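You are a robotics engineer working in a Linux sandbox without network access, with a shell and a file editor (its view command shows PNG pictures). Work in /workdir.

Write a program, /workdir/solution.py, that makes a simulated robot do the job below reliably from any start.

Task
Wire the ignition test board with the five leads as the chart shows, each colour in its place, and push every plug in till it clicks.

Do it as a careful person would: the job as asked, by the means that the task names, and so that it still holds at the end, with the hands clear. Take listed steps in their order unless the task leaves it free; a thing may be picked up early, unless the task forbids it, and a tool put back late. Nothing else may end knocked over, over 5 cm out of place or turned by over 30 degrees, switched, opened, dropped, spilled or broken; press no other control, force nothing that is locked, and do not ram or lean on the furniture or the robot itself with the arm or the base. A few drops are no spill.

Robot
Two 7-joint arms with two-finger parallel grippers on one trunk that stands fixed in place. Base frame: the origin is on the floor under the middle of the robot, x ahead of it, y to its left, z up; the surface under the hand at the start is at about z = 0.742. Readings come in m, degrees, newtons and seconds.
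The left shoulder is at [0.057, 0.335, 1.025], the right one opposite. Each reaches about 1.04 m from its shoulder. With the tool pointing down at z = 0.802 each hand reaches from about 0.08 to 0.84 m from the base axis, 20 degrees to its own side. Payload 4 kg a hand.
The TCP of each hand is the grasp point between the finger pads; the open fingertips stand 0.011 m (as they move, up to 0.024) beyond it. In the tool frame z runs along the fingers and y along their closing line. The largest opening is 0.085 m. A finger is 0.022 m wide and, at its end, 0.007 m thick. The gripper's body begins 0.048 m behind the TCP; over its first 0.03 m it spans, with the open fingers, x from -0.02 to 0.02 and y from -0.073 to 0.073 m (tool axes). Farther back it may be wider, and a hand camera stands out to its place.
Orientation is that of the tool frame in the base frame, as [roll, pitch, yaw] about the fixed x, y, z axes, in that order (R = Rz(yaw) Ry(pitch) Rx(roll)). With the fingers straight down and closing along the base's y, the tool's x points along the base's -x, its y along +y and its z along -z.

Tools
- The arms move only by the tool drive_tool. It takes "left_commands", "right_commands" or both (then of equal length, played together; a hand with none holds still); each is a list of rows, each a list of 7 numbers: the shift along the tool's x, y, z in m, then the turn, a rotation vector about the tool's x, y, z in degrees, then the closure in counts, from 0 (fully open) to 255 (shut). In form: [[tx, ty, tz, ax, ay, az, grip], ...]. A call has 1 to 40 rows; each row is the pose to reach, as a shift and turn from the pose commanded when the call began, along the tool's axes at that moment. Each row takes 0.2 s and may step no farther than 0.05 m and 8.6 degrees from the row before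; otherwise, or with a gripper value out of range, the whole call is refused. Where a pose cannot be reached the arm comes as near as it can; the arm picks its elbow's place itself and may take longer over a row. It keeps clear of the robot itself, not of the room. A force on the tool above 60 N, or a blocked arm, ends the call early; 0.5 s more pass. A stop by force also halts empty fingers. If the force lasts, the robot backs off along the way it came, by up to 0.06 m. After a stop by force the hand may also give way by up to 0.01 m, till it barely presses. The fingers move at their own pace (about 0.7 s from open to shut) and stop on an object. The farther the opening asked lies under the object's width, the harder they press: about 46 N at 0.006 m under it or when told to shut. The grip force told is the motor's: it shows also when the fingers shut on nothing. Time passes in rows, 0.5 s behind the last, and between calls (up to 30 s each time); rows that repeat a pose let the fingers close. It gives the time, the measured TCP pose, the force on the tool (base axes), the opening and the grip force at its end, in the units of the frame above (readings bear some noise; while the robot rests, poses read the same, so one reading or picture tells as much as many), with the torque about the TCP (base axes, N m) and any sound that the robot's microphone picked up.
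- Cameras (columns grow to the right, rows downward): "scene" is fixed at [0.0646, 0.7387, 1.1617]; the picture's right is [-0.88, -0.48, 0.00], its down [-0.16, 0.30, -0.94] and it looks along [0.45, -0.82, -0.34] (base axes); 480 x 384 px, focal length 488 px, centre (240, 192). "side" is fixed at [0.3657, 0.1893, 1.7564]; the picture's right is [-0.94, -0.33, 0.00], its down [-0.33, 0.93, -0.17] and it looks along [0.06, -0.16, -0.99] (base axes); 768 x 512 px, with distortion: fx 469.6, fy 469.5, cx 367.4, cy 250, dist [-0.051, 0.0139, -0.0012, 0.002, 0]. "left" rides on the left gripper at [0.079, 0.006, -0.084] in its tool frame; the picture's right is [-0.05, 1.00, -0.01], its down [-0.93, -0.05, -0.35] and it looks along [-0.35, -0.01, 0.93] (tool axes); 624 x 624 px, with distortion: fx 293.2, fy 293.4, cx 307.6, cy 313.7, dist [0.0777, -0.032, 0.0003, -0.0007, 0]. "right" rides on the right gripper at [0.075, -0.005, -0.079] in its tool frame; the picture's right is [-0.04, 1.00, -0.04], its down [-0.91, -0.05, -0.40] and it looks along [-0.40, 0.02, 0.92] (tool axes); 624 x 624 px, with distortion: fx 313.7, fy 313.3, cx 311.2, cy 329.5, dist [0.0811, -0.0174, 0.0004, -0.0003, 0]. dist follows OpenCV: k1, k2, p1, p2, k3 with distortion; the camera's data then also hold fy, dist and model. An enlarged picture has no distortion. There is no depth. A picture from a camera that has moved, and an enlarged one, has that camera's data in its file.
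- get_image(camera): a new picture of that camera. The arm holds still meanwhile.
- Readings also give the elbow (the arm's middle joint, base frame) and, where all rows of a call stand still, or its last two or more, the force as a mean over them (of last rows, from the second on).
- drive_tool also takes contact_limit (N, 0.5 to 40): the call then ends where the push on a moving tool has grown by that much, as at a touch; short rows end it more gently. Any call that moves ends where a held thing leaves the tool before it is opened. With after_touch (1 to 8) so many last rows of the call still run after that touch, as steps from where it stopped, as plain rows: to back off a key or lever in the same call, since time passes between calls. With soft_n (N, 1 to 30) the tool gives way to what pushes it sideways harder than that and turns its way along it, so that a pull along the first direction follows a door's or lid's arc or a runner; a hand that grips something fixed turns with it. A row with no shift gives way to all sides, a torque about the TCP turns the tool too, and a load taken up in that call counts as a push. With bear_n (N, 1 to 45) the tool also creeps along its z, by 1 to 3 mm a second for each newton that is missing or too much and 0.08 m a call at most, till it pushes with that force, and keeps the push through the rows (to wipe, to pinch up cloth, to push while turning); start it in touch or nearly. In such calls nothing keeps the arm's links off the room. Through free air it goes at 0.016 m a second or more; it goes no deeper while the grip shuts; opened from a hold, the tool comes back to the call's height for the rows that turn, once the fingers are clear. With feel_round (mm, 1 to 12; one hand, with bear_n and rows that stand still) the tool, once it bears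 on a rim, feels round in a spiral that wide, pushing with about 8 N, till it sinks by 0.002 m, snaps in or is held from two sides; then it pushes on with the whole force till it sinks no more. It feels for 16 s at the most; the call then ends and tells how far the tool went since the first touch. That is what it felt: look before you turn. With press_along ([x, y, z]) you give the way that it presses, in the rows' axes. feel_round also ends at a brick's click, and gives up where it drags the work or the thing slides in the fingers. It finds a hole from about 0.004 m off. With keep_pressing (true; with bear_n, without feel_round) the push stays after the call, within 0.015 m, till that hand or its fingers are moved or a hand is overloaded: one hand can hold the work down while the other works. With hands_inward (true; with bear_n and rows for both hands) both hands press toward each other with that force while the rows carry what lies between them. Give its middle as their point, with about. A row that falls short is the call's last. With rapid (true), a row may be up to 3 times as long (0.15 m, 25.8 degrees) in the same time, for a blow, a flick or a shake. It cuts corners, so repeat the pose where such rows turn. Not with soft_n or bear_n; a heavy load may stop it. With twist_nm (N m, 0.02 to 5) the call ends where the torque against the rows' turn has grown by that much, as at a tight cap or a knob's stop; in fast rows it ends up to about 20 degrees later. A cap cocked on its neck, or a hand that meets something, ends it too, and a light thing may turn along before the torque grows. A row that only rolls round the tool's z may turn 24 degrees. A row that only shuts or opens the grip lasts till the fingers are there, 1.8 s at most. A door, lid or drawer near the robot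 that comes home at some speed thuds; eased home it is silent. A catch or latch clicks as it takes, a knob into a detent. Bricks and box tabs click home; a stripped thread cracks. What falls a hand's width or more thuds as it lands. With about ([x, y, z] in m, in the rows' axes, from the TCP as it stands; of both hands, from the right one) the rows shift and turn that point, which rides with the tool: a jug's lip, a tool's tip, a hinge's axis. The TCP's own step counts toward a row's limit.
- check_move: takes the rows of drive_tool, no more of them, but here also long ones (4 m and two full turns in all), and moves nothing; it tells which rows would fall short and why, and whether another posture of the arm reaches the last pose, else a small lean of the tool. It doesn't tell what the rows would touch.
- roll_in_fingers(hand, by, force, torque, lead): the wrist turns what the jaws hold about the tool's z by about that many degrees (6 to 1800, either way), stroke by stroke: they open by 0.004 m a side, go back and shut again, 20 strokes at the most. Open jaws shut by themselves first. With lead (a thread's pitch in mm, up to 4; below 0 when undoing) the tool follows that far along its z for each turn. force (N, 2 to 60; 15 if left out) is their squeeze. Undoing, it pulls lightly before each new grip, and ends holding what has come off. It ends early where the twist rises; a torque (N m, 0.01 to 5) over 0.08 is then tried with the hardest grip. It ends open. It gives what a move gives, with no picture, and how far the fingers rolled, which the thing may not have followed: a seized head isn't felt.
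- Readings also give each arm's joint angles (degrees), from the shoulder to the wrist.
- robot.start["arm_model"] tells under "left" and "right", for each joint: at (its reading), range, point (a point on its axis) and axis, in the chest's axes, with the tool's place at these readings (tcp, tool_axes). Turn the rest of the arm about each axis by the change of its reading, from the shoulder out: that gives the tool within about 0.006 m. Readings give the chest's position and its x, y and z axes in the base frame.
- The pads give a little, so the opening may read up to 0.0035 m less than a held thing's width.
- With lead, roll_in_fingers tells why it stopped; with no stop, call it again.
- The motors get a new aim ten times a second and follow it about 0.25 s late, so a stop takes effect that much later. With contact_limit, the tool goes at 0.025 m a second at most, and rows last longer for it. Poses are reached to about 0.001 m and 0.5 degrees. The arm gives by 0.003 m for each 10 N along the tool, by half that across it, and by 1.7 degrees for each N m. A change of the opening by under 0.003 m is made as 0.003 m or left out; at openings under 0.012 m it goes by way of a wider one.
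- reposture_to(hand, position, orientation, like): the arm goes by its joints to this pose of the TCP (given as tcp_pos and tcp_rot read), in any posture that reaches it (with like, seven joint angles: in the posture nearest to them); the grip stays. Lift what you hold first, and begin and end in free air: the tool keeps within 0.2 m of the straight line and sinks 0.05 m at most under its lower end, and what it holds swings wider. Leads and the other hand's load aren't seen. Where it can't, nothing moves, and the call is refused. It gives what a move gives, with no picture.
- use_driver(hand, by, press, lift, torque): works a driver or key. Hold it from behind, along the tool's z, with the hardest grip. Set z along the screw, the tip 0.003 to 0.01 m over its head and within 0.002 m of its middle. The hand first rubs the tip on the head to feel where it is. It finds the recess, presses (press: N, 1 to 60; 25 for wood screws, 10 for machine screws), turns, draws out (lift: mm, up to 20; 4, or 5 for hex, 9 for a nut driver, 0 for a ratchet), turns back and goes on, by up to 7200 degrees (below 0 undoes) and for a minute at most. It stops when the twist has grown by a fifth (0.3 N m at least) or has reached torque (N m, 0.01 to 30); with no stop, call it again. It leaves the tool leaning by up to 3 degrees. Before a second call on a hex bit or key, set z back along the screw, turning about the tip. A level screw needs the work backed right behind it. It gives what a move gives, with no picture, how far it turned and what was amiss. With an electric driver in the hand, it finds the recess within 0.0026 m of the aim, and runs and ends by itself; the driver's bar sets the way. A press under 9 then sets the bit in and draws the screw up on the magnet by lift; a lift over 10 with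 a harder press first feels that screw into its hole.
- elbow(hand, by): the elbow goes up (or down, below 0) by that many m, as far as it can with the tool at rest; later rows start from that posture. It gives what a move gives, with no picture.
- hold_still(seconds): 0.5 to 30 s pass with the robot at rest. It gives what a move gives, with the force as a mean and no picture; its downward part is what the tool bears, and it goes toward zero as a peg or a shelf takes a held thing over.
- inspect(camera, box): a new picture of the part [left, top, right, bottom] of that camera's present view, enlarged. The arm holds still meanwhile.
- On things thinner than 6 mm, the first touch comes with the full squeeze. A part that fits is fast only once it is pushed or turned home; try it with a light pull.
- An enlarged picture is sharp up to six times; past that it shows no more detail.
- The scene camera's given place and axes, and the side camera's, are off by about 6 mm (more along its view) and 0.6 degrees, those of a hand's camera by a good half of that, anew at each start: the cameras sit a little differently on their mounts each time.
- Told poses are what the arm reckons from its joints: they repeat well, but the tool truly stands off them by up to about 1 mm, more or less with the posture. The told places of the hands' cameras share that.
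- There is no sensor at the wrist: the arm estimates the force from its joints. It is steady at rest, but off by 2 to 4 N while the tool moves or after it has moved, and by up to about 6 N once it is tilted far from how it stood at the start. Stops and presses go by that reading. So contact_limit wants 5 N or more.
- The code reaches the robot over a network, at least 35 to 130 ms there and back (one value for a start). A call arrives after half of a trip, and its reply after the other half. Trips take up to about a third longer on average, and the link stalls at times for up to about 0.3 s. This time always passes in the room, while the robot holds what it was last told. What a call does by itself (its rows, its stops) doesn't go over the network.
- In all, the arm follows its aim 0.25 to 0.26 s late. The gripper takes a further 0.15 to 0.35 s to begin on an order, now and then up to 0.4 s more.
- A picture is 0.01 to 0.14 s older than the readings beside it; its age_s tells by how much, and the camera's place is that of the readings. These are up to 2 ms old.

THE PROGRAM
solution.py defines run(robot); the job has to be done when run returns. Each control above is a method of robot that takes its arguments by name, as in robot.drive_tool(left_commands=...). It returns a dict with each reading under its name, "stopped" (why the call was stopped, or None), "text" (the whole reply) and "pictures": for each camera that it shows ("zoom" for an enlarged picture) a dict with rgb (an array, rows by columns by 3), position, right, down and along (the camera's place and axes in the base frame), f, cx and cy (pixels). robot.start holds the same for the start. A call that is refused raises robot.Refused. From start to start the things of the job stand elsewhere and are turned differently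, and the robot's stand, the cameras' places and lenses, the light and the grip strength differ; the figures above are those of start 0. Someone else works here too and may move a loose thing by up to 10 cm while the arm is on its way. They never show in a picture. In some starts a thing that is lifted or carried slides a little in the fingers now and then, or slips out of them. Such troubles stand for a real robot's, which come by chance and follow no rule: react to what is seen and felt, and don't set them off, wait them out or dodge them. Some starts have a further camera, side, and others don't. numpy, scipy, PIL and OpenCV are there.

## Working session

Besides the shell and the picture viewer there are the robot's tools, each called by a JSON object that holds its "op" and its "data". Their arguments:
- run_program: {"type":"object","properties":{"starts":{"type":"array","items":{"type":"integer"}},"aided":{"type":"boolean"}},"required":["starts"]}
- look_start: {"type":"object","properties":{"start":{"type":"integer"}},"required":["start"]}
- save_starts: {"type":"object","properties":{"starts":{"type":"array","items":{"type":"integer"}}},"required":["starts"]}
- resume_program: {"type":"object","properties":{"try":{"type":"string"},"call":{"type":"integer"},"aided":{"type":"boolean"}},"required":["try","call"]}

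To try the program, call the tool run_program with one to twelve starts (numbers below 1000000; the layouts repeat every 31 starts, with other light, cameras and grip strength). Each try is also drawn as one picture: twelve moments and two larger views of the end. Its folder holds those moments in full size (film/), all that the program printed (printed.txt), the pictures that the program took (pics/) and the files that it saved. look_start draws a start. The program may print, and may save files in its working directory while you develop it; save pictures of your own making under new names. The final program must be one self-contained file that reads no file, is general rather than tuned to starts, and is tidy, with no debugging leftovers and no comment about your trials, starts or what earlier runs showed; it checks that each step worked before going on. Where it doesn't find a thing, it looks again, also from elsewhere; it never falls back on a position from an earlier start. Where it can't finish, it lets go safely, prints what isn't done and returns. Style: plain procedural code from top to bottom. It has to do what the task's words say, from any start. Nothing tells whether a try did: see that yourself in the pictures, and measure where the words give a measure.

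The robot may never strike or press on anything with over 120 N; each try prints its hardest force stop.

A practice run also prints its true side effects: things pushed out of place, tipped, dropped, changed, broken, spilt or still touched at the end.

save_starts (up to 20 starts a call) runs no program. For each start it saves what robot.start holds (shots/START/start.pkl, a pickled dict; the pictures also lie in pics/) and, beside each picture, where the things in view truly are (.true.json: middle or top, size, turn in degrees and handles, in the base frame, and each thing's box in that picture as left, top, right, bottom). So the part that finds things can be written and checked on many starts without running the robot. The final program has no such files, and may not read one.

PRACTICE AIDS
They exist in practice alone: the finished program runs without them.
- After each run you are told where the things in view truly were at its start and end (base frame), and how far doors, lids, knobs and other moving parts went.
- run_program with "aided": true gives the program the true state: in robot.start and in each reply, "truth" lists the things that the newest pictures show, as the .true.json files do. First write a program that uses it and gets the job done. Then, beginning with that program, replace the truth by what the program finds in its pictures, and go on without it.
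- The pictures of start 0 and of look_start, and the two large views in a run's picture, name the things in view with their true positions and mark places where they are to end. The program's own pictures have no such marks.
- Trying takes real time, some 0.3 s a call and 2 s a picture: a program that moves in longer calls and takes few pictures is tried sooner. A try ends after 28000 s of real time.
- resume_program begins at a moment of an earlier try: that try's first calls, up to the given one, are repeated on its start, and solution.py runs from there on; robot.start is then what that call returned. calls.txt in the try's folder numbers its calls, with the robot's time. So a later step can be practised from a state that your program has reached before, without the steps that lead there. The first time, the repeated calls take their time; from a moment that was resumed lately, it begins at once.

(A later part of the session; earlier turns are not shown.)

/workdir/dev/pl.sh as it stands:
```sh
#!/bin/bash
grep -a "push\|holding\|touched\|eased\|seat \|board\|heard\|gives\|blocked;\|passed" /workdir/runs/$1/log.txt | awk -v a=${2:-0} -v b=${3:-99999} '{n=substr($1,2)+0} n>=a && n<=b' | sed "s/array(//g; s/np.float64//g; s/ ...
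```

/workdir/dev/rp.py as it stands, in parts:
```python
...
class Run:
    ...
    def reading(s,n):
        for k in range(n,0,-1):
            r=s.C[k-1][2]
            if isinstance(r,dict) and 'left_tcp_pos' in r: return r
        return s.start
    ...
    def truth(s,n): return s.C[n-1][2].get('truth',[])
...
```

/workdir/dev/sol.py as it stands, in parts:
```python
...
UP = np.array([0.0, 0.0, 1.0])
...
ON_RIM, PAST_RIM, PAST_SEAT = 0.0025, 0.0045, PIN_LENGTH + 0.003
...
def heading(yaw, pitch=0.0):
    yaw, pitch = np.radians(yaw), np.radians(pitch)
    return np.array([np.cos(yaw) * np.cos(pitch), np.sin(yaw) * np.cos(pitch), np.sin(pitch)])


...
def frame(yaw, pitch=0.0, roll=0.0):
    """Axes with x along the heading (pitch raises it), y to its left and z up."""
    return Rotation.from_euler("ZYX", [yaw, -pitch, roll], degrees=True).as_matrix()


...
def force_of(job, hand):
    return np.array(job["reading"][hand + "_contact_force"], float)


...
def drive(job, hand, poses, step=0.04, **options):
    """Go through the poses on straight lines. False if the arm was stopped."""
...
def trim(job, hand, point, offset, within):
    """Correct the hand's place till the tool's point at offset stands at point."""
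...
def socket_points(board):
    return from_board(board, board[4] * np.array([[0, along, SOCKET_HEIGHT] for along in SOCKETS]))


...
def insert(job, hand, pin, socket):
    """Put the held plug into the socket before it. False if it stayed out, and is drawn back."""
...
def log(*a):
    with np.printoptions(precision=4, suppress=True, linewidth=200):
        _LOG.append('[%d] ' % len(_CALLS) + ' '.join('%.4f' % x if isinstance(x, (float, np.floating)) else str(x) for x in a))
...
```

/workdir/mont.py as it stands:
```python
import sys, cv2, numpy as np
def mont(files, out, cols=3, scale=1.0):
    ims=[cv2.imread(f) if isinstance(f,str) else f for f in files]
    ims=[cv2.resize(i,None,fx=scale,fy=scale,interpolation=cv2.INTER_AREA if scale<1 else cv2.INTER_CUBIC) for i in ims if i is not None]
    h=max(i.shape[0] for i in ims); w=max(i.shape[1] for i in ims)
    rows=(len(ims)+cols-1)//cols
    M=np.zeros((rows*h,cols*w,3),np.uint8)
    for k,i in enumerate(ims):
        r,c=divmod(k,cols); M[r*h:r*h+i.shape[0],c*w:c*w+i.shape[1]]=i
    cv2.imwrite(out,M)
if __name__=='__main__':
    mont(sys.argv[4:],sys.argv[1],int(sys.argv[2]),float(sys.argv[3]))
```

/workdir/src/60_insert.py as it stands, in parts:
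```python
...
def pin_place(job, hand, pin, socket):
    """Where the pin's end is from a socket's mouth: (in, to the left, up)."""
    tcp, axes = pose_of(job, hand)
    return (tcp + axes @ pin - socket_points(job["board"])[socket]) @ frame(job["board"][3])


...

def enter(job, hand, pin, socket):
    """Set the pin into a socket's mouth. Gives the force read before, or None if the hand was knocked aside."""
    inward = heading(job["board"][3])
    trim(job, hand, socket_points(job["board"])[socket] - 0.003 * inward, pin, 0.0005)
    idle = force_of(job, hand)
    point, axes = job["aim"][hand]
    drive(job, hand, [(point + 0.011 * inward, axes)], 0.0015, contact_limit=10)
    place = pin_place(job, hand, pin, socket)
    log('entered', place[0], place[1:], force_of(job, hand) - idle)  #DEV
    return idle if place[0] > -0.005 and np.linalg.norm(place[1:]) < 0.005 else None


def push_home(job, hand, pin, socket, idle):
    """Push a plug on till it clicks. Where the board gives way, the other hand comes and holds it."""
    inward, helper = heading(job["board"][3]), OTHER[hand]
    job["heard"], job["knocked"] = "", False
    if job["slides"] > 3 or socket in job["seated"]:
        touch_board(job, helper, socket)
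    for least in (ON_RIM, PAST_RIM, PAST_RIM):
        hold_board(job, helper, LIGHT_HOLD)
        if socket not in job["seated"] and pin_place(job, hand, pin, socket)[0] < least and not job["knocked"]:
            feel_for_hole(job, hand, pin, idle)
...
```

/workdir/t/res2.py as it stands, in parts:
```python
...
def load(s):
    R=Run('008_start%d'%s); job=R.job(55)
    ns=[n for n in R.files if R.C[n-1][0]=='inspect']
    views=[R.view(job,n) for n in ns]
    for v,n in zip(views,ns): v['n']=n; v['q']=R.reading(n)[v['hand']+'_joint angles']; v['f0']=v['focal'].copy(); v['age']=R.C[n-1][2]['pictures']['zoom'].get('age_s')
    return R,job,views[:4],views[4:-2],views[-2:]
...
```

View /workdir/runs/064_start174/film.png

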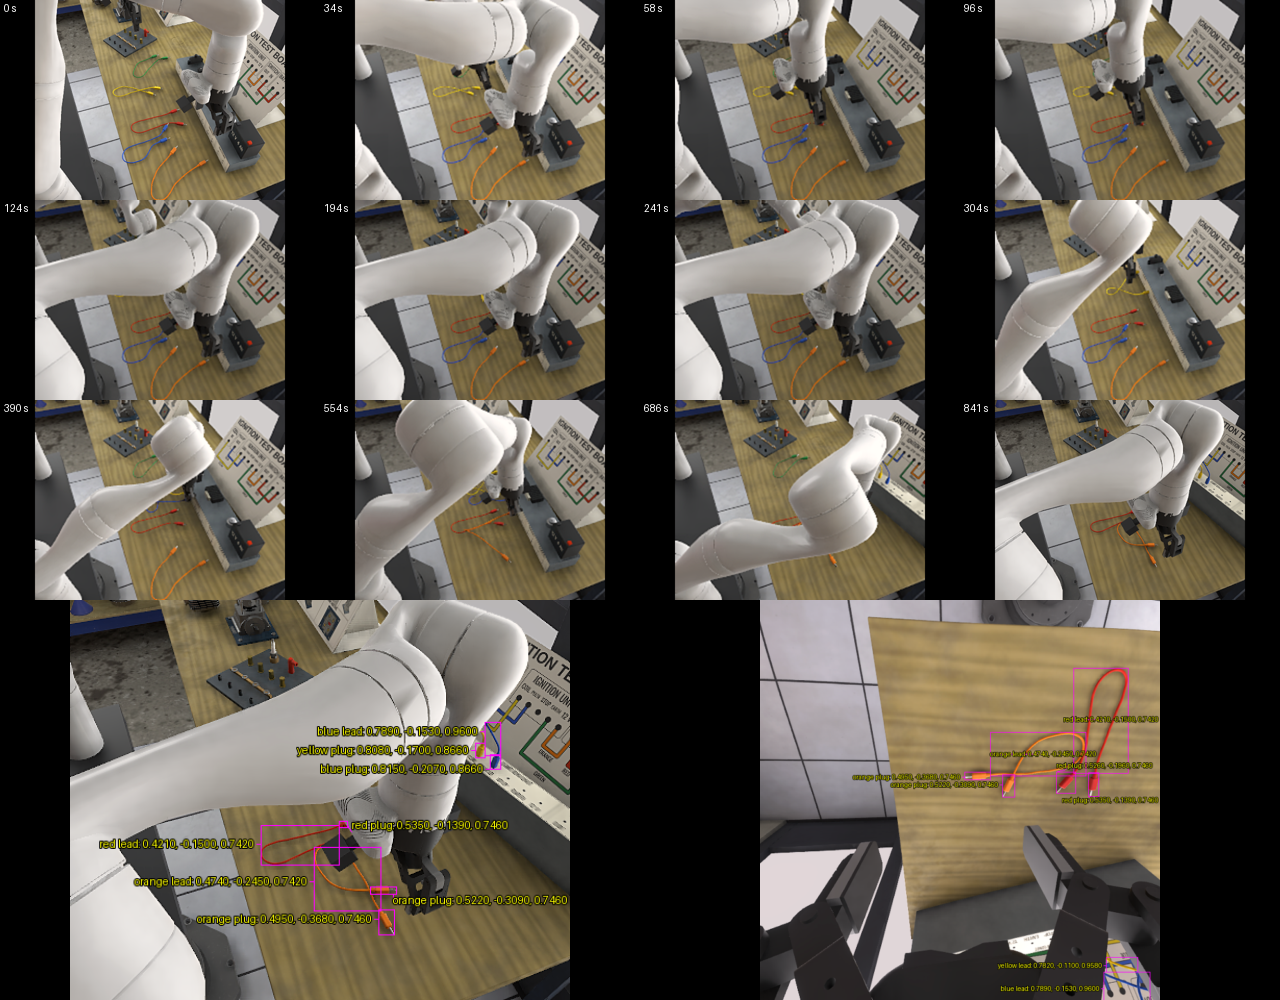

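```bash
cd /workdir && sed -n 81,135p runs/064_start174/log.txt | grep -av "truth" | sed "s/array(//g; s/np.float64//g; s/  */ /g" | cut -c1-170; cat > /tmp/a.py <<'E'
import sys; sys.path.insert(0,'dev')
from rp import *
R=Run(sys.argv[1])
for n in range(int(sys.argv[2]),int(sys.argv[3])):
    c=R.C[n-1]; r=c[2]
    if c[0] in('drive_tool','reposture_to'):
        print(n,[k[:7] for k in c[1]][:2],r['time'],*[ (np.round(r[h+'_tcp_pos'],3).tolist(),np.round(r[h+'_contact_force']).astype(int).tolist()) for h in ('left','right')],r.get('heard',''))
    elif r.get('truth') and r.get('pictures'):
        print(n,c[0],c[1].get('camera'),[(t['name'][:3],t['centre']) for t in r['truth'] if t['name'] in('yellow plug','ignition test board')][:2])
E
python3 /tmp/a.py 064_start174 250 310 | sed 's/, /,/g'
```

```text
[213] TAKE blue [-0.128 0.226 0.0057] 58.7758 1 left
[222] close [([ 0.5213, 0.0394, 0.7467, 56.1961, -3.1126, -3.3729]), 1.39, 0.93)]
[222] grip 1 {'cost': 0.609, 'blocked': 1.0, 'shift': 0.0, 'opening': 0.0239, 'depth': 0.0046, 'tilt': 5.8874, 'yaw': 56.1961}
[225] again [0.1369 0.4785 0.0356] -0.1717 0.9074
[229] down [0.2818 0.3674 0.0732] [ 0.2 -1.9 1. ]
[230] width 0.0116
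[234] held [-2.5989 -0.1002 19.9026] lean 9.5021 was [-2.328 -0. 19.7553] 9.1129 support 0.9333
[240] socket [1, 1, 1] [-0.4306 0.0446 0.1501 0.0137 0. ] 0.1708
[240] slid 0.0013 0.8846 6.1552
[242] held [-2.5068 -0.0533 20.1504] lean 7.4760 was [-2.5989 -0.1002 19.9026] 9.5021 support 0.9375
[248] socket [1, 1, 1] [-0.3092 0.1689 0.2574 0.0105 0. ] 0.2226
[248] slid 0.0007 0.8846 6.4214
[251] entered 0.0047 [-0.0004 -0.0004] [-6.8 2.6 2.4]
[251] push 4.7 [-7.1 1.5 2.4] 
[252] push 5.3 [-10.9 2.5 3.3] 
[253] push 8.1 [-10.2 1.2 1.8] 
[254] push 8.5 [-14.5 2.7 3.3] 
[255] push 9.1 [-18.4 3.5 4.2] 
[256] push 9.6 [-23. 4. 5.4] 
[257] heard snap
[257] push 14.4 [-18. 3.7 3.9] 
[259] eased 0.0143 [-3.4144 -0.826 -1.6 ]
[269] stands [4, 5, 6, 7, 8, 9, 10] 7
[269] scene r1.77 r1.78 o1.79 o1.79 g1.79 g1.79 g0.74 b0.92 o0.92 o0.92 o0.84 o0.66 b0.55 g0.74 o0.84 g0.61 y0.75 g1.07 o0.58 b0.69
[269] TAKE orange [-0.064 -0.2 0.0057] 6.3000 7 right
[278] close [([ 0.5202, -0.388 , 0.7462, 4.9986, 0.13 , -1.4622]), 1.39, 0.96)]
[278] grip 7 {'cost': -0.0668, 'blocked': 0.0, 'shift': 0.0, 'opening': 0.0237, 'depth': 0.0033, 'tilt': 9.13, 'yaw': 4.9986}
[281] again [ 0.6662 -0.3849 -0.1018] -0.0392 0.9541
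[284] down [-0.333 -0.3665 -0.2084] [ 0.6 -1.6 -0.2]
[285] width 0.0116
[287] layout -0.1000 -0.1720 -0.1863
[289] held [-0.6648 0.3917 20.6126] lean 7.7495 was [-1.677 0. 21.3813] 9.3699 support 0.9362
[295] socket [5, 6, 7, 8, 9, 7, 7] [ 0.5563 -0.138 -0.323 -0.0645 0. ] 0.0831
[295] slid 0.0001 0.8889 7.7798
[298] stop stopped in row 8 (right hand): the force on the tool changed by as much as was asked; the commanded pose now l
[298] entered 0.0006 [0.0003 0.0003] [-3.3 -1.2 -0.5]
[301] felt 0.0797
[301] push 79.7 [-0. -1.1 -2.8] 
[302] eased 0.0796 [-0.418 -0.5703 -2.3 ]
[304] lay [-0.108 -0.09 0. ] -8.7645
[332] row 13 (6.050000000000001, None)
[339] row 12 (6.050000000000001, None)
[346] row 14 (6.050000000000001, None)
[353] row 10 (6.050000000000001, None)
[360] row 10 (6.050000000000001, None)
[367] row 8 (6.050000000000001, None)
[374] row 18 (6.050000000000001, None)
[381] row 14 (6.050000000000001, None)
[386] seat 0 [0. 0. 0.] [-8.7645 0. 0. ] 0.0000
[387] seat 2 [0. 0. 0.] [-8.7645 0. 0. ] 0.0000
[388] seat 3 [0. 0. 0.] [-8.7645 0. 0. ] 0.0000
[389] seat 1 [0. 0. 0.] [-8.7645 0. 0. ] 0.0000
[414] row 13 (6.050000000000001, None)
250 ['left_co'] 457.3 ([0.607,-0.015,0.789],[0,0,0]) ([0.438,-0.419,1.021],[0,0,1]) 
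251 ['left_co','contact'] 459.6 ([0.615,-0.017,0.789],[-7,2,3]) ([0.438,-0.419,1.021],[0,0,1]) 
252 ['left_co'] 460.6 ([0.616,-0.017,0.789],[-11,4,4]) ([0.438,-0.419,1.021],[0,0,1]) 
253 ['left_co'] 461.6 ([0.618,-0.017,0.789],[-10,2,2]) ([0.438,-0.419,1.021],[0,1,1]) 
254 ['left_co'] 462.7 ([0.619,-0.017,0.789],[-14,4,4]) ([0.438,-0.419,1.021],[0,0,1]) 
255 ['left_co'] 463.9 ([0.619,-0.018,0.789],[-18,6,5]) ([0.438,-0.419,1.021],[0,1,0]) 
256 ['left_co'] 465.0 ([0.62,-0.018,0.789],[-23,7,6]) ([0.438,-0.419,1.021],[0,1,1]) 
257 ['left_co'] 467.2 ([0.624,-0.018,0.789],[-18,6,4]) ([0.438,-0.419,1.021],[1,1,0]) snap
258 ['left_co'] 468.3 ([0.624,-0.018,0.788],[-22,7,5]) ([0.438,-0.419,1.021],[1,1,0]) 
259 ['left_co'] 469.5 ([0.624,-0.018,0.788],[-4,-1,-1]) ([0.438,-0.419,1.021],[1,1,0]) 
260 ['left_co'] 470.9 ([0.626,-0.018,0.79],[0,-1,1]) ([0.438,-0.419,1.021],[1,1,0]) 
261 ['left_co'] 472.4 ([0.617,-0.017,0.849],[0,-2,0]) ([0.438,-0.419,1.021],[1,1,0]) 
263 ['left_co'] 474.9 ([0.476,0.019,1.03],[0,-1,0]) ([0.438,-0.419,1.021],[0,-1,1]) 
265 ['right_c'] 476.9 ([0.476,0.019,1.03],[0,-1,0]) ([0.423,-0.317,1.03],[0,0,0]) 
266 get_image left [('yel',[0.621,-0.085,0.768]),('yel',[0.642,0.047,0.768])]
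267 get_image right [('yel',[0.621,-0.085,0.768]),('yel',[0.642,0.047,0.768])]
268 inspect left [('yel',[0.621,-0.085,0.768]),('yel',[0.642,0.047,0.768])]
269 inspect right [('yel',[0.621,-0.085,0.768]),('yel',[0.642,0.047,0.768])]
271 ['left_co'] 486.7 ([0.44,0.422,1.022],[0,-1,1]) ([0.423,-0.317,1.029],[1,-1,0]) 
273 ['right_c'] 489.1 ([0.441,0.421,1.022],[-1,-1,1]) ([0.526,-0.507,0.949],[1,0,0]) 
274 inspect right [('yel',[0.621,-0.085,0.768]),('yel',[0.642,0.047,0.768])]
275 ['right_c'] 491.2 ([0.441,0.421,1.022],[-1,-1,1]) ([0.559,-0.289,0.95],[-1,-1,-1]) 
276 inspect right [('yel',[0.621,-0.085,0.768]),('yel',[0.642,0.047,0.768])]
277 ['right_c'] 493.1 ([0.441,0.421,1.022],[0,-1,1]) ([0.424,-0.38,0.949],[0,-1,1]) 
278 inspect right [('yel',[0.621,-0.085,0.768]),('yel',[0.642,0.047,0.768])]
280 ['right_c'] 498.0 ([0.441,0.421,1.022],[0,-2,1]) ([0.507,-0.39,0.815],[1,0,-1]) 
281 inspect right [('yel',[0.621,-0.085,0.768]),('yel',[0.642,0.047,0.768])]
282 ['right_c','contact'] 500.6 ([0.441,0.421,1.022],[0,-2,1]) ([0.513,-0.389,0.78],[2,0,1]) 
283 ['right_c'] 501.5 ([0.441,0.421,1.022],[0,-2,1]) ([0.512,-0.389,0.781],[1,0,-1]) 
284 ['right_c','contact'] 503.7 ([0.441,0.421,1.022],[0,-2,1]) ([0.515,-0.389,0.767],[1,-2,0]) 
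285 ['right_c'] 505.3 ([0.441,0.421,1.022],[0,-2,1]) ([0.515,-0.389,0.767],[1,-2,0]) 
286 ['right_c','contact'] 507.9 ([0.441,0.421,1.022],[0,-2,1]) ([0.51,-0.389,0.791],[2,0,-1]) 
287 ['right_c','contact'] 526.2 ([0.441,0.421,1.022],[0,-1,1]) ([0.524,-0.39,1.231],[2,0,-2]) 
288 ['right_c','contact'] 551.6 ([0.441,0.421,1.022],[0,-2,1]) ([0.484,-0.272,0.824],[0,1,1]) 
289 inspect right [('yel',[0.621,-0.085,0.768]),('yel',[0.642,0.047,0.768])]
290 ['right_c'] 554.0 ([0.441,0.421,1.022],[0,-2,1]) ([0.533,-0.259,0.898],[0,-1,1]) 
291 inspect right [('yel',[0.621,-0.085,0.768]),('yel',[0.642,0.047,0.768])]
292 ['right_c'] 556.4 ([0.441,0.421,1.022],[0,-2,1]) ([0.536,-0.279,0.798],[0,0,1]) 
293 inspect right [('yel',[0.621,-0.085,0.768]),('yel',[0.642,0.047,0.768])]
294 ['right_c'] 557.6 ([0.441,0.421,1.022],[0,-2,1]) ([0.559,-0.282,0.788],[0,-1,-2]) 
295 inspect right [('yel',[0.621,-0.085,0.768]),('yel',[0.642,0.047,0.768])]
296 ['right_c'] 558.8 ([0.441,0.421,1.022],[0,-2,1]) ([0.567,-0.285,0.789],[0,0,1]) 
297 ['right_c'] 559.7 ([0.441,0.421,1.022],[0,-2,1]) ([0.568,-0.286,0.789],[0,0,2]) 
298 ['right_c','contact'] 561.9 ([0.441,0.421,1.022],[0,-2,0]) ([0.572,-0.286,0.789],[-3,-1,1]) 
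299 ['right_c'] 563.1 ([0.441,0.421,1.022],[0,-2,0]) ([0.572,-0.286,0.789],[-2,0,3]) 
300 ['right_c','bear_n'] 577.8 ([0.441,0.421,1.022],[0,-2,0]) ([0.65,-0.302,0.789],[2,0,2]) 
301 ['right_c'] 578.6 ([0.441,0.421,1.022],[0,-2,0]) ([0.65,-0.3,0.786],[0,-1,-1]) 
302 ['right_c'] 579.8 ([0.441,0.421,1.022],[0,-2,0]) ([0.649,-0.3,0.786],[0,0,0]) 
303 ['right_c','contact'] 582.2 ([0.441,0.421,1.022],[0,-2,0]) ([0.624,-0.298,0.786],[1,0,0]) 
304 ['right_c'] 584.9 ([0.441,0.421,1.022],[0,-2,0]) ([0.488,-0.275,0.823],[1,1,0]) 
306 ['right_c','contact'] 587.6 ([0.441,0.421,1.022],[0,-2,0]) ([0.494,-0.274,0.804],[-1,0,0]) 
307 ['right_c','contact'] 589.6 ([0.441,0.421,1.022],[0,-2,0]) ([0.495,-0.273,0.77],[0,-1,1]) 
308 ['right_c'] 591.1 ([0.441,0.421,1.022],[0,-2,0]) ([0.495,-0.273,0.77],[0,-1,1]) 
309 ['right_c'] 592.3 ([0.441,0.421,1.022],[0,-2,0]) ([0.493,-0.274,0.78],[2,0,0]) 
```

```bash
cd /workdir && cat > /tmp/b.py <<'E'
import sys; sys.path.insert(0,'dev')
from rp import *
R=Run('064_start174')
for n in (298,299,300,301):
    r=R.C[n-1][2]; print(n,[l for l in r['text'].split('\n') if not l.startswith(('left','chest')) and 'joint' not in l and 'elbow' not in l])
for n in sorted(R.files):
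    if 294<n<335: print(n,R.files[n][-14:],R.reading(n)['time'],[(t['name'][:3],t['centre'],t.get('tilt')) for t in R.truth(n) if t['name'] in('yellow plug','ignition test board')])
mont([cv2.resize(cv2.imread(R.files[n]),(512,512)) for n in (293,295)]+[cv2.resize(cv2.imread(R.files[[k for k in sorted(R.files) if k>300][0]]),(512,512))],'v/a.png') if 0 else cv2.imwrite('v/a.png',np.hstack([cv2.resize(cv2.imread(R.files[n]),(512,512)) for n in (295,[k for k in sorted(R.files) if k>300][0])]))
E
python3 /tmp/b.py; ls -d runs/052*; cat runs/052_start19/printed.txt runs/052_start16/printed.txt
```

```text
298 ['time: 561.9', 'right_tcp_pos: [0.5718, -0.2859, 0.7893]', 'right_tcp_rot: [-179.8, 7.7, 171.2]', 'right_contact_force: [-2.8, -1.2, 1.3]', 'right_torque: [0.09, -0.29, -0.09]', 'right_width: 0.0116', 'right_grasp_force: 66.5', "stopped in row 8 (right hand): the force on the tool changed by as much as was asked; the commanded pose now lies on the row's line, as far along as the tool got"]
299 ['time: 563.1', 'right_tcp_pos: [0.5716, -0.2859, 0.789]', 'right_tcp_rot: [179.8, 7.9, 171.2]', 'right_contact_force: [-2.1, -0.2, 2.7]', 'right_mean force: [-2.23, -0.51, 2.33]', 'right_torque: [-0.07, -0.24, 0.03]', 'right_width: 0.0116', 'right_grasp_force: 66.6']
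300 ['time: 577.8', 'right_tcp_pos: [0.6505, -0.3017, 0.7889]', 'right_tcp_rot: [179.0, 3.4, 171.6]', 'right_contact_force: [1.7, -0.3, 1.5]', 'right_mean force: [-2.73, -0.05, 0.96]', 'right_torque: [0.0, 0.12, -0.03]', 'right_width: 0.0116', 'right_grasp_force: 66.4', 'the right tool went since the first touch: [0.0789, -0.0158, -0.0003]']
301 ['time: 578.6', 'right_tcp_pos: [0.6495, -0.3005, 0.7864]', 'right_tcp_rot: [179.8, 7.8, 171.2]', 'right_contact_force: [0.3, -1.1, -1.0]', 'right_torque: [0.17, 0.0, 0.05]', 'right_width: 0.0116', 'right_grasp_force: 66.3']
295 s/335_zoom.png 557.6 [('yel', [0.621, -0.085, 0.768], 90), ('yel', [0.642, 0.047, 0.768], 90), ('ign', [0.675, -0.186, 0.816], 0)]
314 s/355_zoom.png 597.8 [('yel', [0.808, -0.17, 0.866], 1), ('yel', [0.783, -0.038, 0.866], 0)]
316 s/357_zoom.png 600.0 [('yel', [0.808, -0.17, 0.866], 1), ('yel', [0.783, -0.038, 0.866], 0)]
318 s/359_zoom.png 601.7 [('yel', [0.808, -0.17, 0.866], 1), ('yel', [0.783, -0.038, 0.866], 0)]
323 s/364_zoom.png 609.3 [('yel', [0.808, -0.17, 0.866], 1), ('yel', [0.783, -0.038, 0.866], 0), ('ign', [0.872, -0.25, 0.797], 90)]
325 s/366_zoom.png 611.1 [('yel', [0.808, -0.17, 0.866], 1), ('yel', [0.783, -0.038, 0.866], 0), ('ign', [0.872, -0.25, 0.797], 90)]
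327 s/368_zoom.png 613.2 [('yel', [0.808, -0.17, 0.866], 1), ('yel', [0.783, -0.038, 0.866], 0)]
330 s/372_zoom.png 616.3 [('yel', [0.808, -0.17, 0.866], 1), ('yel', [0.783, -0.038, 0.866], 0)]
331 s/373_zoom.png 616.3 [('yel', [0.808, -0.17, 0.866], 1), ('yel', [0.783, -0.038, 0.866], 0)]
332 s/374_zoom.png 616.3 [('yel', [0.808, -0.17, 0.866], 1), ('yel', [0.783, -0.038, 0.866], 0)]
runs/052_start21
runs/052_start22
runs/052_start23
runs/052_start24
runs/052_start25cat: runs/052_start19/printed.txt: No such file or directory
cat: runs/052_start16/printed.txt: No such file or directory
```

View /workdir/v/a.png

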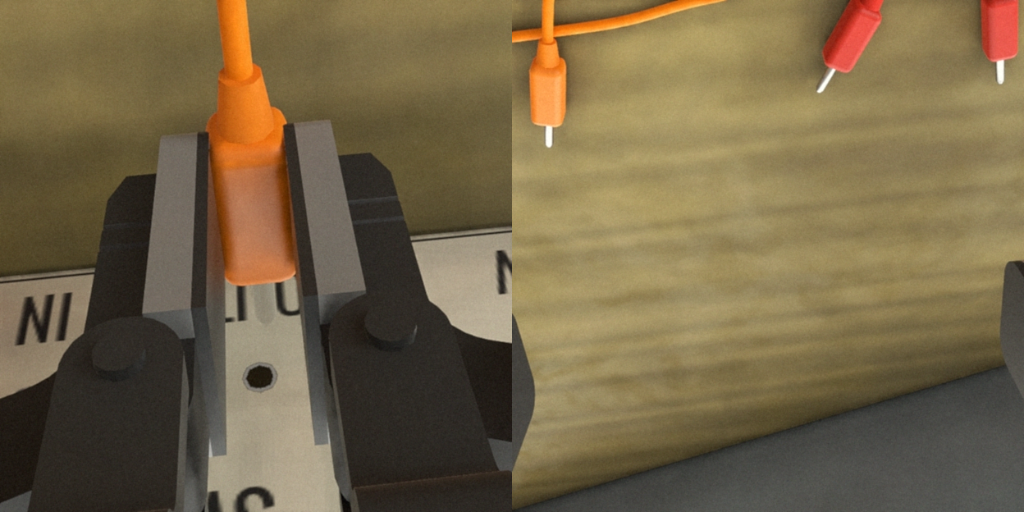

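```bash
cd /workdir && cat > /tmp/c.py <<'E'
import sys,glob,pickle,re,numpy as np
tot=0;ins=0
for d in sorted(glob.glob('runs/0[3-6]*')):
    try: st,C=pickle.load(open(d+'/calls.pkl','rb'))
    except Exception: continue
    L=open(d+'/log.txt',errors='ignore').read()
    n_in=L.count('] entered'); out=[]; t=0
    for i,c in enumerate(C):
        r=c[2]
        if not isinstance(r,dict) or 'time' not in r: continue
        lim='passed its' in (r.get('stopped') or '')
        if 'feel_round' in c[1]:
            m=re.search(r'first touch: \[([^\]]*)\]',r['text']); v=np.array([float(x) for x in m[1].split(',')])*1000 if m else np.zeros(3)
            out.append('%.0fs%s'%(r['time']-t,'!' if lim or v[0]>15 else ''))
        elif lim: out.append('[LIM@%d %s]'%(i+1,'+'.join(k[:5] for k in c[1])))
        t=r['time']
    if n_in: print(d[5:].replace('_start','_'),n_in,' '.join(out),end=' | ')
E
python3 /tmp/c.py; echo; tail -n 3 runs/04[3-6]_start63/printed.txt | cut -c1-400
```

```text
032_0 10  | 032_10 11  | 032_11 11 10s 4s 6s 9s 7s | 032_13 10 3s | 032_4 10 3s 4s | 032_5 10  | 032_6 10  | 032_9 10  | 033_12 10 17s | 033_14 12  | 033_32 11 [LIM@339 left_] | 033_33 8 12s 4s | 033_34 10  | 033_36 15 4s 18s 16s | 033_37 11 9s 9s 17s | 033_38 9 3s | 033_39 10  | 033_40 10  | 033_44 10  | 037_15 10  | 037_32 10 [LIM@289 left_] | 037_33 10  | 037_35 10 4s 4s 3s 10s 5s | 037_36 10 [LIM@303 right] | 037_38 11 [LIM@528 left_+bear_+keep_+press] 3s | 037_41 11 [LIM@451 right] | 037_42 10  | 037_43 10 12s | 037_45 10 4s | 038_32 11 [LIM@480 left_+bear_+keep_+press] | 038_38 10  | 038_41 10  | 038_62 10 11s | 038_63 10 [LIM@711 right] | 038_65 10 10s 8s | 038_67 10  | 038_70 10 3s 3s 3s 4s 3s | 038_74 10  | 038_75 10 3s 3s | 039_43 2  | 039_65 3  | 040_10 10 6s | 040_11 10  | 040_14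 10 4s | 040_32 11 [LIM@663 right] 14s | 040_36 10  | 040_5 11  | 040_63 11 [LIM@365 left_+bear_+keep_+press] | 040_7 10  | 047_14 10  | 047_32 10 17s | 047_36 10  | 047_41 10  | 047_5 10  | 047_63 10  | 047_65 10 10s | 047_7 11  | 048_101 10 17s 9s 9s 14s 14s | 048_102 10 [LIM@753 left_+right] | 048_104 10 18s | 048_105 10 8s | 048_106 10  | 048_108 10 17s 4s | 048_93 10 3s | 048_95 10 9s 17s 14s 6s | 048_97 10  | 048_99 10 6s 17s 3s | 049_102 10 6s | 049_106 11  | 049_126 10 5s | 049_133 10  | 049_135 10 7s 4s | 049_93 10 7s | 054_49 10 10s | 054_52 10 13s | 055_18 10 3s 8s | 055_21 10  | 056_21 2  | 057_21 2  | 058_21 2  | 059_101 10 9s 14s 15s | 059_102 10  | 059_126 10 17s | 059_21 10 8s | 060_102 10 14s | 060_126 10  | 060_18 10 17s | 060_21 10  | 064_106 10 9s | 064_171 10 16s | 064_174 5 14s 15s! | 064_176 10  | 064_177 10 7s 8s 8s | 064_178 10 10s | 064_179 10 7s | 064_21 10 14s | 
==> runs/043_start63/printed.txt <==
[128.5   6.5  85.1] -75.0 0 None
[128.5   6.5  85.1] -75.0 0 None
671.2 [1.1, 0.7, -0.4] [-0.3, 0.5, 0.6] [0.7988, 0.001, 0.9098] None None

==> runs/044_start63/printed.txt <==
events [(8, 1, [56.0, 40.0, 0.0], -13.0)]

==> runs/045_start63/printed.txt <==
[-3.7, -1.3, 3.6] snap

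==> runs/046_start63/printed.txt <==
13 [15.2  1.4 -0.8] [-176.8, -6.1, -172.0] [-22.  -2.   8.] None None
14 [15.9  1.6 -0.6] [-176.6, -7.1, -172.0] [-35.1  -4.3  10.9] None None
15 [16.3  1.6 -0.6] [-176.2, -8.4, -171.7] [-36.8   0.4   9.8] None None
```

```bash
cd /workdir && ls -d runs/05[01]*; cat > /tmp/d.py <<'E'
import sys
for d in sys.argv[1:]:
    t=0;s=''
    for l in open(d+'/calls.txt'):
        p=l.split()
        try: n,tt,name=int(p[0]),float(p[1]),p[3]
        except Exception: continue
        if name=='drive_tool': s+=' %.0f'%(tt-t)
        elif name=='get_image': s+='\n%d G'%n if not s.endswith('G') else 'G'
        elif name=='inspect': s+='i'
        t=tt
    print(d); print(s[:3300])
E
python3 /tmp/d.py runs/051_start16 runs/051_start19
```

```text
runs/050_start157
runs/050_start166
runs/051_start16
runs/051_start17
runs/051_start18
runs/051_start19
runs/051_start20
runs/051_start16

1 GGiiii 1 3iii 2i 2i 2i 4 2i 1i 2i 3i 2i 1 3
44 GG 2 5 4 1 4 4 3 1 2 4
62 GGii 2 2i 2i 2i 4i 2 2 1 2 2 2 18 28i 2i 2i 1i 1 1 1 1 2 1 5 1 1 1 1 1 1 2 2 2 1 1 1 2 2
116 GGii 2 2i 2i 2i 4i 2 2 2 2 9i 2i 2i 1i 2i 2i 2i 1i 1 1 1 1 2 1 1 1 1 1 2 2 2 1 2 2 2 2
173 GGii 3 2i 3i 2i 2i 2 1 1 2 1 2 2 19 29 2i 2i 2i 1i 1 1 2 1 1 1 1 1 1 2 2 2 1 2 1 2 3
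225 GGii 3 2i 2i 2i 3i 2 1 1 2 2 2 10i 7 2 1 1 1 1 2 3
261 GGii 3 2i 2i 2i 3i 2 2 2 2 4i 2i 2i 1i 1 1 2 1 1 1 1 2 2 2 2 1 2 1 2 3
308 GGii 3 2i 2i 2i 2 3
325 GGii 3 3i 1i 1i 2i 2 1 2 2 2 18 30 17i 2i 2i 2i 1 1 1 1 2 1 17 1 1 1 1 1 1 2 2 2 2 1 2 2 3 3
380 GGii 3 2i 3i 2i 4i 2 1 1 2 2 2 7i 2i 2i 1i 1 1 1 1 2 1 17 1 1 1 1 1 1 2 2 2 2 2 1 6 3 1 1 1 1 1 2 1 1 1 1 1 2 2 1 2 1 5 3 1i 1i 1i 2 5i 1i 2i 2ii 4 2iiii 2 3
484 GG 4 2i 2i 2i 2 3
499 GGii 3 2i 3i 2i 2i 2 2 2 2 2 18 29 5i 2i 2i 1i 1 1 1 1 2 1 1 1 1 2 1 1 1 1 5 3 1 1 1 1 1 1 1 2 2 2 1 2 1 4 2i 1i 1i 2 5i 2i 2i 2iii 4 2iiii 2 3
595 GG 2 2i 3i 2i 3 3i 2i 2i 4 2 1 1 2 2 8 5 2 1 2 1 4 4
633 GGii 2 2i 2i 2i 5i 2 1 2 2 2 16i 2i 2i 1i 1 1 1 1 2 1 1 1 1 1 1 1 1 5 1 3 1 1 1 1 1 1 2 2 2 2 1 1 1 4 2i 2i 2i 4 3i 1i 1i 2 4iiii 4 2iiii 2 3
731 GG 3 2i 3i 2i 3 2 2 1 1 18 29 2 3 1 1 2 1 2 3
760 GGii 3 2i 2i 2i 3i 2 1 2 2 2 18 30 4i 2i 2i 1i 1 1 1 1 2 1 1 1 1 1 1 1 1 7 3 1 1 1 1 1 2 1 2 1 1 1 1 2 6 2 1 6 2 1 1 2 2 3i 1i 1i 2 5i 2i 2i 2iii 3i 2i 2i 4 2i 1i 1i 3 4iiii 4 2iiii 2 4
888 GG 4 2i 2i 2i 2i 2 1 2 1 2 2 19 28i 2i 2i 1i 1 1 2 6 3 1 1 1 1 1 1 1 2 1 2 1 1 2 2 1 1 2 5 2 1 4
947 GGii 3 2i 2i 2i 3i 2 2 2 2 4i 2i 2i 1i 2i 2i 2i 1i 1 1 1 2 6 3 1 1 1 1 1 1 2 1 2 1 1 2 2 1 1 2 5 3 1 5iiii 4 3iiiiii 2
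runs/051_start19

1 GGiiii 1 3iii 2i 2i 2i 4 2i 1i 1i 3i 3 2
39 GG 2 3 4 1 4 4 4 1 2 4
57 GGii 2 2i 2i 2i 2i 2 2 1 2 2 18 28i 2i 2i 1i 1 1 1 2 1 1 1 1 1 2 2 1 2 1 2 2
105 GGii 2 2i 2i 2i 4i 2 1 1 2 2 2 6i 2i 2i 1i 2i 2i 2i 1i 1 1 1 1 2 1 1 1 1 1 1 2 2 1 1 1 2 2
164 GGii 3 2i 3i 2i 3i 2 1 3 2 2 18 29 6i 2i 2i 1i 1 1 1 2 1 1 1 1 1 2 1 1 2 2 3 3
213 GGii 2 2i 2i 2i 4i 2 1 2 2 2 6i 2i 2i 1i 1 1 2 1 1 1 1 1 2 2 2 2 1 2 1 2 2
262 GGii 3 2i 2i 2i 2i 2 2 1 2 2 18 27i 2i 2i 1i 1 1 2 1 3 1 1 1 1 1 1 1 2 1 2 1 2 3
312 GGii 4 2i 2i 2i 2i 2 1 2 2 2 17i 2i 2i 1i 1 1 1 1 2 1 1 1 1 1 1 2 2 2 2 1 2 1 2 3
364 GGii 3 2i 2i 2i 2i 2 1 2 1 2 2 18 1 29 4i 2i 2i 1i 1 1 1 1 2 1 1 1 1 1 2 2 1 2 1 2 3
416 GGii 3 2i 2i 2i 4i 2 1 2 1 2 2 6i 2i 2i 1i 1 1 1 1 2 1 1 1 1 1 1 1 1 2 1 2 4
466 GGii 2 4i 3i 3i 3i 2 1 2 2 2 18 29 8i 2i 2i 1i 1 1 1 1 2 1 1 1 1 1 1 2 2 2 2 1 1 1 3 2
519 GGii 3 1 2i 2i 2i 2i 2 1 1 2 1 1 2 2 23i 2i 2i 1i 1 1 1 2 1 1 1 1 1 1 1 2 2 8 2 1 1 2 1 2i 1i 1i 2 4i 1i 3i 3iii 3i 1i 1i 4 3i 1i 2i 2 4iiii 4 2iiiii 2 3
631 GG 3 2i 2i 2i 3i 2 1 2 2 2 10i 2i 2i 1i 1 1 1 2 1 1 1 1 2 1 1 2 1 2 4iiii 4 3iiiiii 2
```

```bash
cd /workdir && cat > /tmp/c.py <<'E'
import sys,glob,pickle,re,numpy as np
sys.path.insert(0,'dev')
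import sol as S
from scipy.spatial.transform import Rotation as Ro
def pose(r,h): return np.array(r[h+'_tcp_pos']),Ro.from_euler('xyz',r[h+'_tcp_rot'],degrees=True).as_matrix()
allv=[]
for d in sorted(glob.glob('runs/04[7-9]*')+glob.glob('runs/0[56]*')):
    try: st,C=pickle.load(open(d+'/calls.pkl','rb'))
    except Exception: continue
    L=open(d+'/log.txt',errors='ignore').read().split('\n')
    ev=[(int(l[1:l.index(']')]),l) for l in L if l.startswith('[') and ('] entered' in l or '] eased' in l or '] felt' in l or '] held' in l or '] slid' in l)]
    for k,(n,l) in enumerate(ev):
        if 'entered' not in l: continue
        nxt=[(m,x) for m,x in ev[k+1:] if 'eased' in x][:1]
        if not nxt: continue
        m=nxt[0][0]; h=list(C[n-1][1])[0].split('_')[0]
        job=pickle.loads(C[n-1][3]); F=S.frame(job['board'][3])
        pin=np.array([-0.028,0,0.024])
        p0,a0=pose(C[n-1][2],h); p1,a1=pose(C[m-1][2],h)
        dv=(p1+a1@pin-p0-a0@pin)@F*1000
        f=(np.array(C[m-1][2][h+'_contact_force'])-C[n-2][2].get(h+'_contact_force',0))@F
        feel=[i for i in range(n,m) if 'feel_round' in C[i][1]]
        depth=float(l.split()[2])*1000
        allv.append((bool(feel),depth,*dv[1:],*f[1:]))
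        if feel:
            i=feel[0]; p2,a2=pose(C[i][2],h); fv=(p2+a2@pin-p0-a0@pin)@F*1000
            sl=[x for _,x in ev[:k] if '] slid' in x][-1].split(); hl=[x for _,x in ev[:k] if '] held' in x][-1]
            print(d[5:].replace('_start','_'),h[0],'d%.1f'%depth,'%.0fs'%(C[i][2]['time']-C[i-1][2]['time']),'feel',np.round(fv,1),'end',np.round(dv[1:],1),'lean %.1f>%.1f'%(float(hl.split('lean')[1].split()[0]),float(sl[-1])),'slid %.1f'%(1000*float(sl[2])))
A=np.array(allv); print(len(A),A[:,0].mean()); print(np.round(A[A[:,0]==0,2:].mean(0),2),np.round(A[A[:,0]==0,2:].std(0),2))
E
python3 /tmp/c.py | sed 's/  */ /g'
```

```text
047_32 l d2.1 17s feel [ 7.2 -0. 0.6] end [-0. 0.6] lean 8.5>8.8 slid 0.4
047_65 r d1.4 10s feel [ 5.6 -0.4 0.5] end [-0.4 0.6] lean 8.0>7.9 slid 0.3
048_101 l d-0.2 17s feel [ 5.6 -0.1 0.4] end [-0.2 1.1] lean 10.7>10.7 slid 0.3
048_101 r d0.3 9s feel [5.7 0.2 0.5] end [0.2 0.8] lean 10.4>9.8 slid 0.5
048_101 r d0.7 9s feel [3.5 0.2 0.9] end [-0. 1.3] lean 8.9>8.5 slid 0.4
048_101 r d0.9 14s feel [4.8 0.2 0.2] end [-0.7 1. ] lean 10.2>10.1 slid 0.2
048_101 r d2.4 14s feel [ 2.8 0.6 -1. ] end [2. 0.9] lean 9.1>9.2 slid 0.6
048_104 l d2.1 18s feel [11.8 0.6 -2. ] end [ 0.7 -1.9] lean 9.6>8.1 slid 0.9
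048_105 l d1.6 8s feel [4.8 0.3 0.9] end [0.2 0.1] lean 4.2>6.3 slid 1.1
048_108 l d1.7 17s feel [ 4.9 -1.9 5. ] end [-0.2 2.1] lean 13.7>13.7 slid 0.0
048_108 r d0.2 4s feel [11.6 0.1 0.6] end [0.2 0.9] lean 9.1>8.9 slid 0.6
048_93 r d1.4 3s feel [ 6.5 -0.6 0.7] end [-0.6 0.6] lean 8.3>8.7 slid 0.8
048_95 l d0.2 9s feel [3.6 0.1 1.2] end [0. 1.4] lean 11.1>10.8 slid 0.2
048_95 r d0.9 17s feel [6. 0. 0.6] end [-0.5 1.1] lean 10.4>9.6 slid 0.4
048_95 r d0.0 14s feel [5.3 0.5 0.9] end [0.4 0.8] lean 10.7>10.2 slid 0.4
048_95 r d1.9 6s feel [3. 0.2 0.6] end [-0.1 1. ] lean 11.1>10.2 slid 0.4
048_99 l d2.0 6s feel [ 5.9 0.2 -0.2] end [-0.1 -0.1] lean 9.2>8.6 slid 0.2
048_99 r d0.8 17s feel [ 7.8 -0.4 -0. ] end [-0.4 0.3] lean 9.4>8.9 slid 0.7
048_99 l d-0.7 3s feel [ 7.4 -0.7 0.8] end [-0.5 1.1] lean 12.1>11.6 slid 0.5
049_102 r d0.6 6s feel [ 5.2 -0.2 0.7] end [-0.2 1. ] lean 11.1>10.6 slid 0.6
049_126 r d1.4 5s feel [ 4.5 -0.3 0.5] end [-0.2 -0.1] lean 6.3>6.7 slid 0.6
049_135 r d-1.1 7s feel [ 6.2 -1. 2.6] end [-0.8 3. ] lean 4.9>4.8 slid 0.3
049_135 r d0.3 4s feel [ 4.3 -0.1 0.5] end [-0. 0.6] lean 6.9>6.8 slid 0.1
049_93 r d0.6 7s feel [7.2 0.4 0.8] end [0.5 0.6] lean 6.1>4.7 slid 1.0
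054_49 l d0.6 10s feel [11.2 0.4 0.8] end [0.4 0.8] lean 8.3>8.4 slid 0.2
054_52 r d0.8 13s feel [10.8 -0. 0.4] end [-0.1 0.4] lean 9.3>8.1 slid 0.7
055_18 l d0.7 3s feel [ 6.7 -0.4 0.6] end [-0.5 0.7] lean 9.3>8.7 slid 0.4
055_18 l d-0.0 8s feel [3. 0. 0.1] end [-0.3 0.5] lean 9.8>9.9 slid 0.5
059_101 l d-0.1 9s feel [ 5.3 -0.6 1.2] end [-0.1 1.5] lean 9.4>9.0 slid 0.1
059_101 l d0.4 14s feel [ 4.2 -0.4 0.6] end [2.4 0.9] lean 9.7>9.8 slid 0.6
059_101 r d-0.9 15s feel [6.3 0.3 1. ] end [0.7 1.3] lean 9.5>9.5 slid 0.3
059_126 r d0.1 17s feel [5.4 0.2 1.1] end [0.1 1.2] lean 9.7>9.0 slid 0.5
059_21 l d0.2 8s feel [4.5 0.1 0.8] end [2.8 1.4] lean 9.4>9.4 slid 0.3
060_102 r d2.4 14s feel [ 1.2 -0.1 -0.2] end [ 0. -0.] lean 9.8>9.5 slid 0.2
060_18 l d2.0 17s feel [ 4.1 -0.1 -0.4] end [-0.5 0.1] lean 10.3>10.4 slid 0.4
064_106 r d2.6 9s feel [ 3.7 0. -0.2] end [0.3 0.3] lean 10.5>10.6 slid 0.9
064_171 l d0.2 16s feel [ 5.8 -0.5 0. ] end [-0.6 0.5] lean 10.8>10.5 slid 0.5
064_174 l d2.3 14s feel [ 4.3 -0.2 0.1] end [-0.2 0.3] lean 7.5>6.7 slid 0.6
064_174 r d0.6 15s feel [78.6 -2.9 -2.7] end [-2.4 -3. ] lean 7.7>7.8 slid 0.1
064_177 l d1.5 7s feel [11.9 -0.1 0.8] end [0.2 0.8] lean 9.5>8.4 slid 0.3
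064_177 r d2.0 8s feel [8.3 0.2 0.6] end [0.4 0.5] lean 9.2>8.7 slid 0.8
064_177 r d1.1 8s feel [ 6.6 -0.3 0.4] end [-0.2 0.1] lean 10.5>10.3 slid 0.1
064_178 l d1.6 10s feel [7.2 0.5 1. ] end [0.6 1. ] lean 9.0>8.2 slid 0.3
064_179 r d1.6 7s feel [ 6.5 -0.3 0.1] end [-0.1 0.4] lean 8.3>6.7 slid 0.2
064_21 l d1.0 14s feel [ 5.6 -0.2 0.1] end [2.3 1.8] lean 10.0>10.4 slid 0.3
443 0.10158013544018059
[ 0.01 0.18 -0.01 -0.98] [0.74 0.41 1.74 2.59]
```

```bash
cd /workdir && cat > /tmp/c.py <<'E'
import sys,glob,pickle,re,numpy as np
sys.path.insert(0,'dev')
import sol as S
from scipy.spatial.transform import Rotation as Ro
def pose(r,h): return np.array(r[h+'_tcp_pos']),Ro.from_euler('xyz',r[h+'_tcp_rot'],degrees=True).as_matrix()
allv=[]
for d in sorted(sum([glob.glob(g) for g in sys.argv[1:]],[])):
    try: st,C=pickle.load(open(d+'/calls.pkl','rb'))
    except Exception: continue
    L=open(d+'/log.txt',errors='ignore').read().split('\n')
    ev=[(int(l[1:l.index(']')]),l) for l in L if l.startswith('[') and ('] entered' in l or '] eased' in l or '] felt' in l or '] held' in l or '] slid' in l)]
    for k,(n,l) in enumerate(ev):
        if 'entered' not in l: continue
        nxt=[(m,x) for m,x in ev[k+1:] if 'eased' in x][:1]
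        if not nxt: continue
        m=nxt[0][0]; h=list(C[n-1][1])[0].split('_')[0]
        job=pickle.loads(C[n-1][3]); F=S.frame(job['board'][3])
        pin=np.array([-0.028,0,0.024])
        P=lambda i:(lambda p,a:(p+a@pin)@F*1000)(*pose(C[i][2],h))
        v=[float(x) for x in re.findall(r'-?\d+\.\d*',l)]
        place=np.array(v[:3])*1000
        feel=[i for i in range(n,m) if 'feel_round' in C[i][1]]
        before=place+P(n-2)-P(n-1)
        hole=place+P(feel[0] if feel else m-1)-P(n-1)
        sl=[x for _,x in ev[:k] if '] slid' in x][-1].split(); hl=[x for _,x in ev[:k] if '] held' in x][-1]
        allv.append((bool(feel),*place,*before[1:],*hole[1:],float(sl[-1])-float(hl.split('lean')[1].split()[0]),float(hl.split('lean')[1].split()[0])))
A=np.array(allv); np.set_printoptions(precision=2,suppress=True,linewidth=160)
print('feel depth y z | before y z | hole y z | dlean lean')
for f in (0,1):
    B=A[A[:,0]==f]; print(len(B)); print(np.percentile(B,[16,50,84],axis=0))
print(np.histogram(A[:,1],np.arange(-2,9,0.5))[0])
E
python3 /tmp/c.py 'runs/04[7-9]*' 'runs/0[56]*'
```

```text
feel depth y z | before y z | hole y z | dlean lean
398
[[ 0.    3.8  -0.2  -0.6  -0.41 -0.34 -0.38 -0.49 -1.44  7.45]
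 [ 0.    4.7   0.   -0.1  -0.02  0.01 -0.    0.02 -0.91  9.01]
 [ 0.    6.4   0.2   0.4   0.3   0.36  0.39  0.67 -0.36  9.9 ]]
45
[[ 1.    0.1  -0.3  -0.3  -0.3  -0.57 -0.45  0.29 -0.8   8.  ]
 [ 1.    0.8   0.    0.3   0.11 -0.09 -0.05  0.7  -0.26  9.43]
 [ 1.    2.    0.3   0.9   0.33  0.21  0.28  1.45  0.08 10.67]]
[ 0  1  2  2 10 10  5  6  8  7 19 59 78 68 47 33 25 24 26 10  3]
```

```bash
cd /workdir && python3 - <<'E'
def sub(f,a,b):
    s=open(f).read(); assert s.count(a)==1,(f,a,s.count(a)); open(f,'w').write(s.replace(a,b))
f='src/60_insert.py'
s=open(f).read()
a=s.index('def enter('); b=s.index('def push_home(')
s=s[:a]+'''def enter(job, hand, pin, socket):
    """Set the pin into a socket's mouth; if it meets the rim, once more and higher, as a held plug droops.

    Gives the force read before, or None if the hand was knocked aside.
    """
    inward = heading(job["board"][3])
    for rise in (0.0002, 0.001):
        trim(job, hand, socket_points(job["board"])[socket] - 0.003 * inward + rise * UP, pin, 0.0005)
        idle = force_of(job, hand)
        point, axes = job["aim"][hand]
        drive(job, hand, [(point + 0.011 * inward, axes)], 0.0015, contact_limit=10)
        place = pin_place(job, hand, pin, socket)
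        log('entered', place[0], place[1:], force_of(job, hand) - idle, rise)  #DEV
        if place[0] < -0.005 or np.linalg.norm(place[1:]) > 0.005:
            return None
        if place[0] > ON_RIM:
            break
    return idle


'''+s[b:]
open(f,'w').write(s)
sub(f,"once more and higher, as a held plug droops.","once more and a little higher.")
E
./test.sh t/lim.py; cat > dev/ent.sh <<'E'
#!/bin/bash
for d in "$@"; do echo -n "$(basename $d): "; grep -a "entered\|felt\|heard\|passed its\|gives way" $d/log.txt | awk '/entered/{printf " %s%.1f", ($NF>0.0005?"R":"|"), $3*1000} /felt/{printf " F%.1f",$3*1000} /heard/{printf " %s",$3} /passed/{printf " LIM"} /gives/{printf " g"}'; echo; done
E
chmod +x dev/ent.sh
```

```text
(no output)
```

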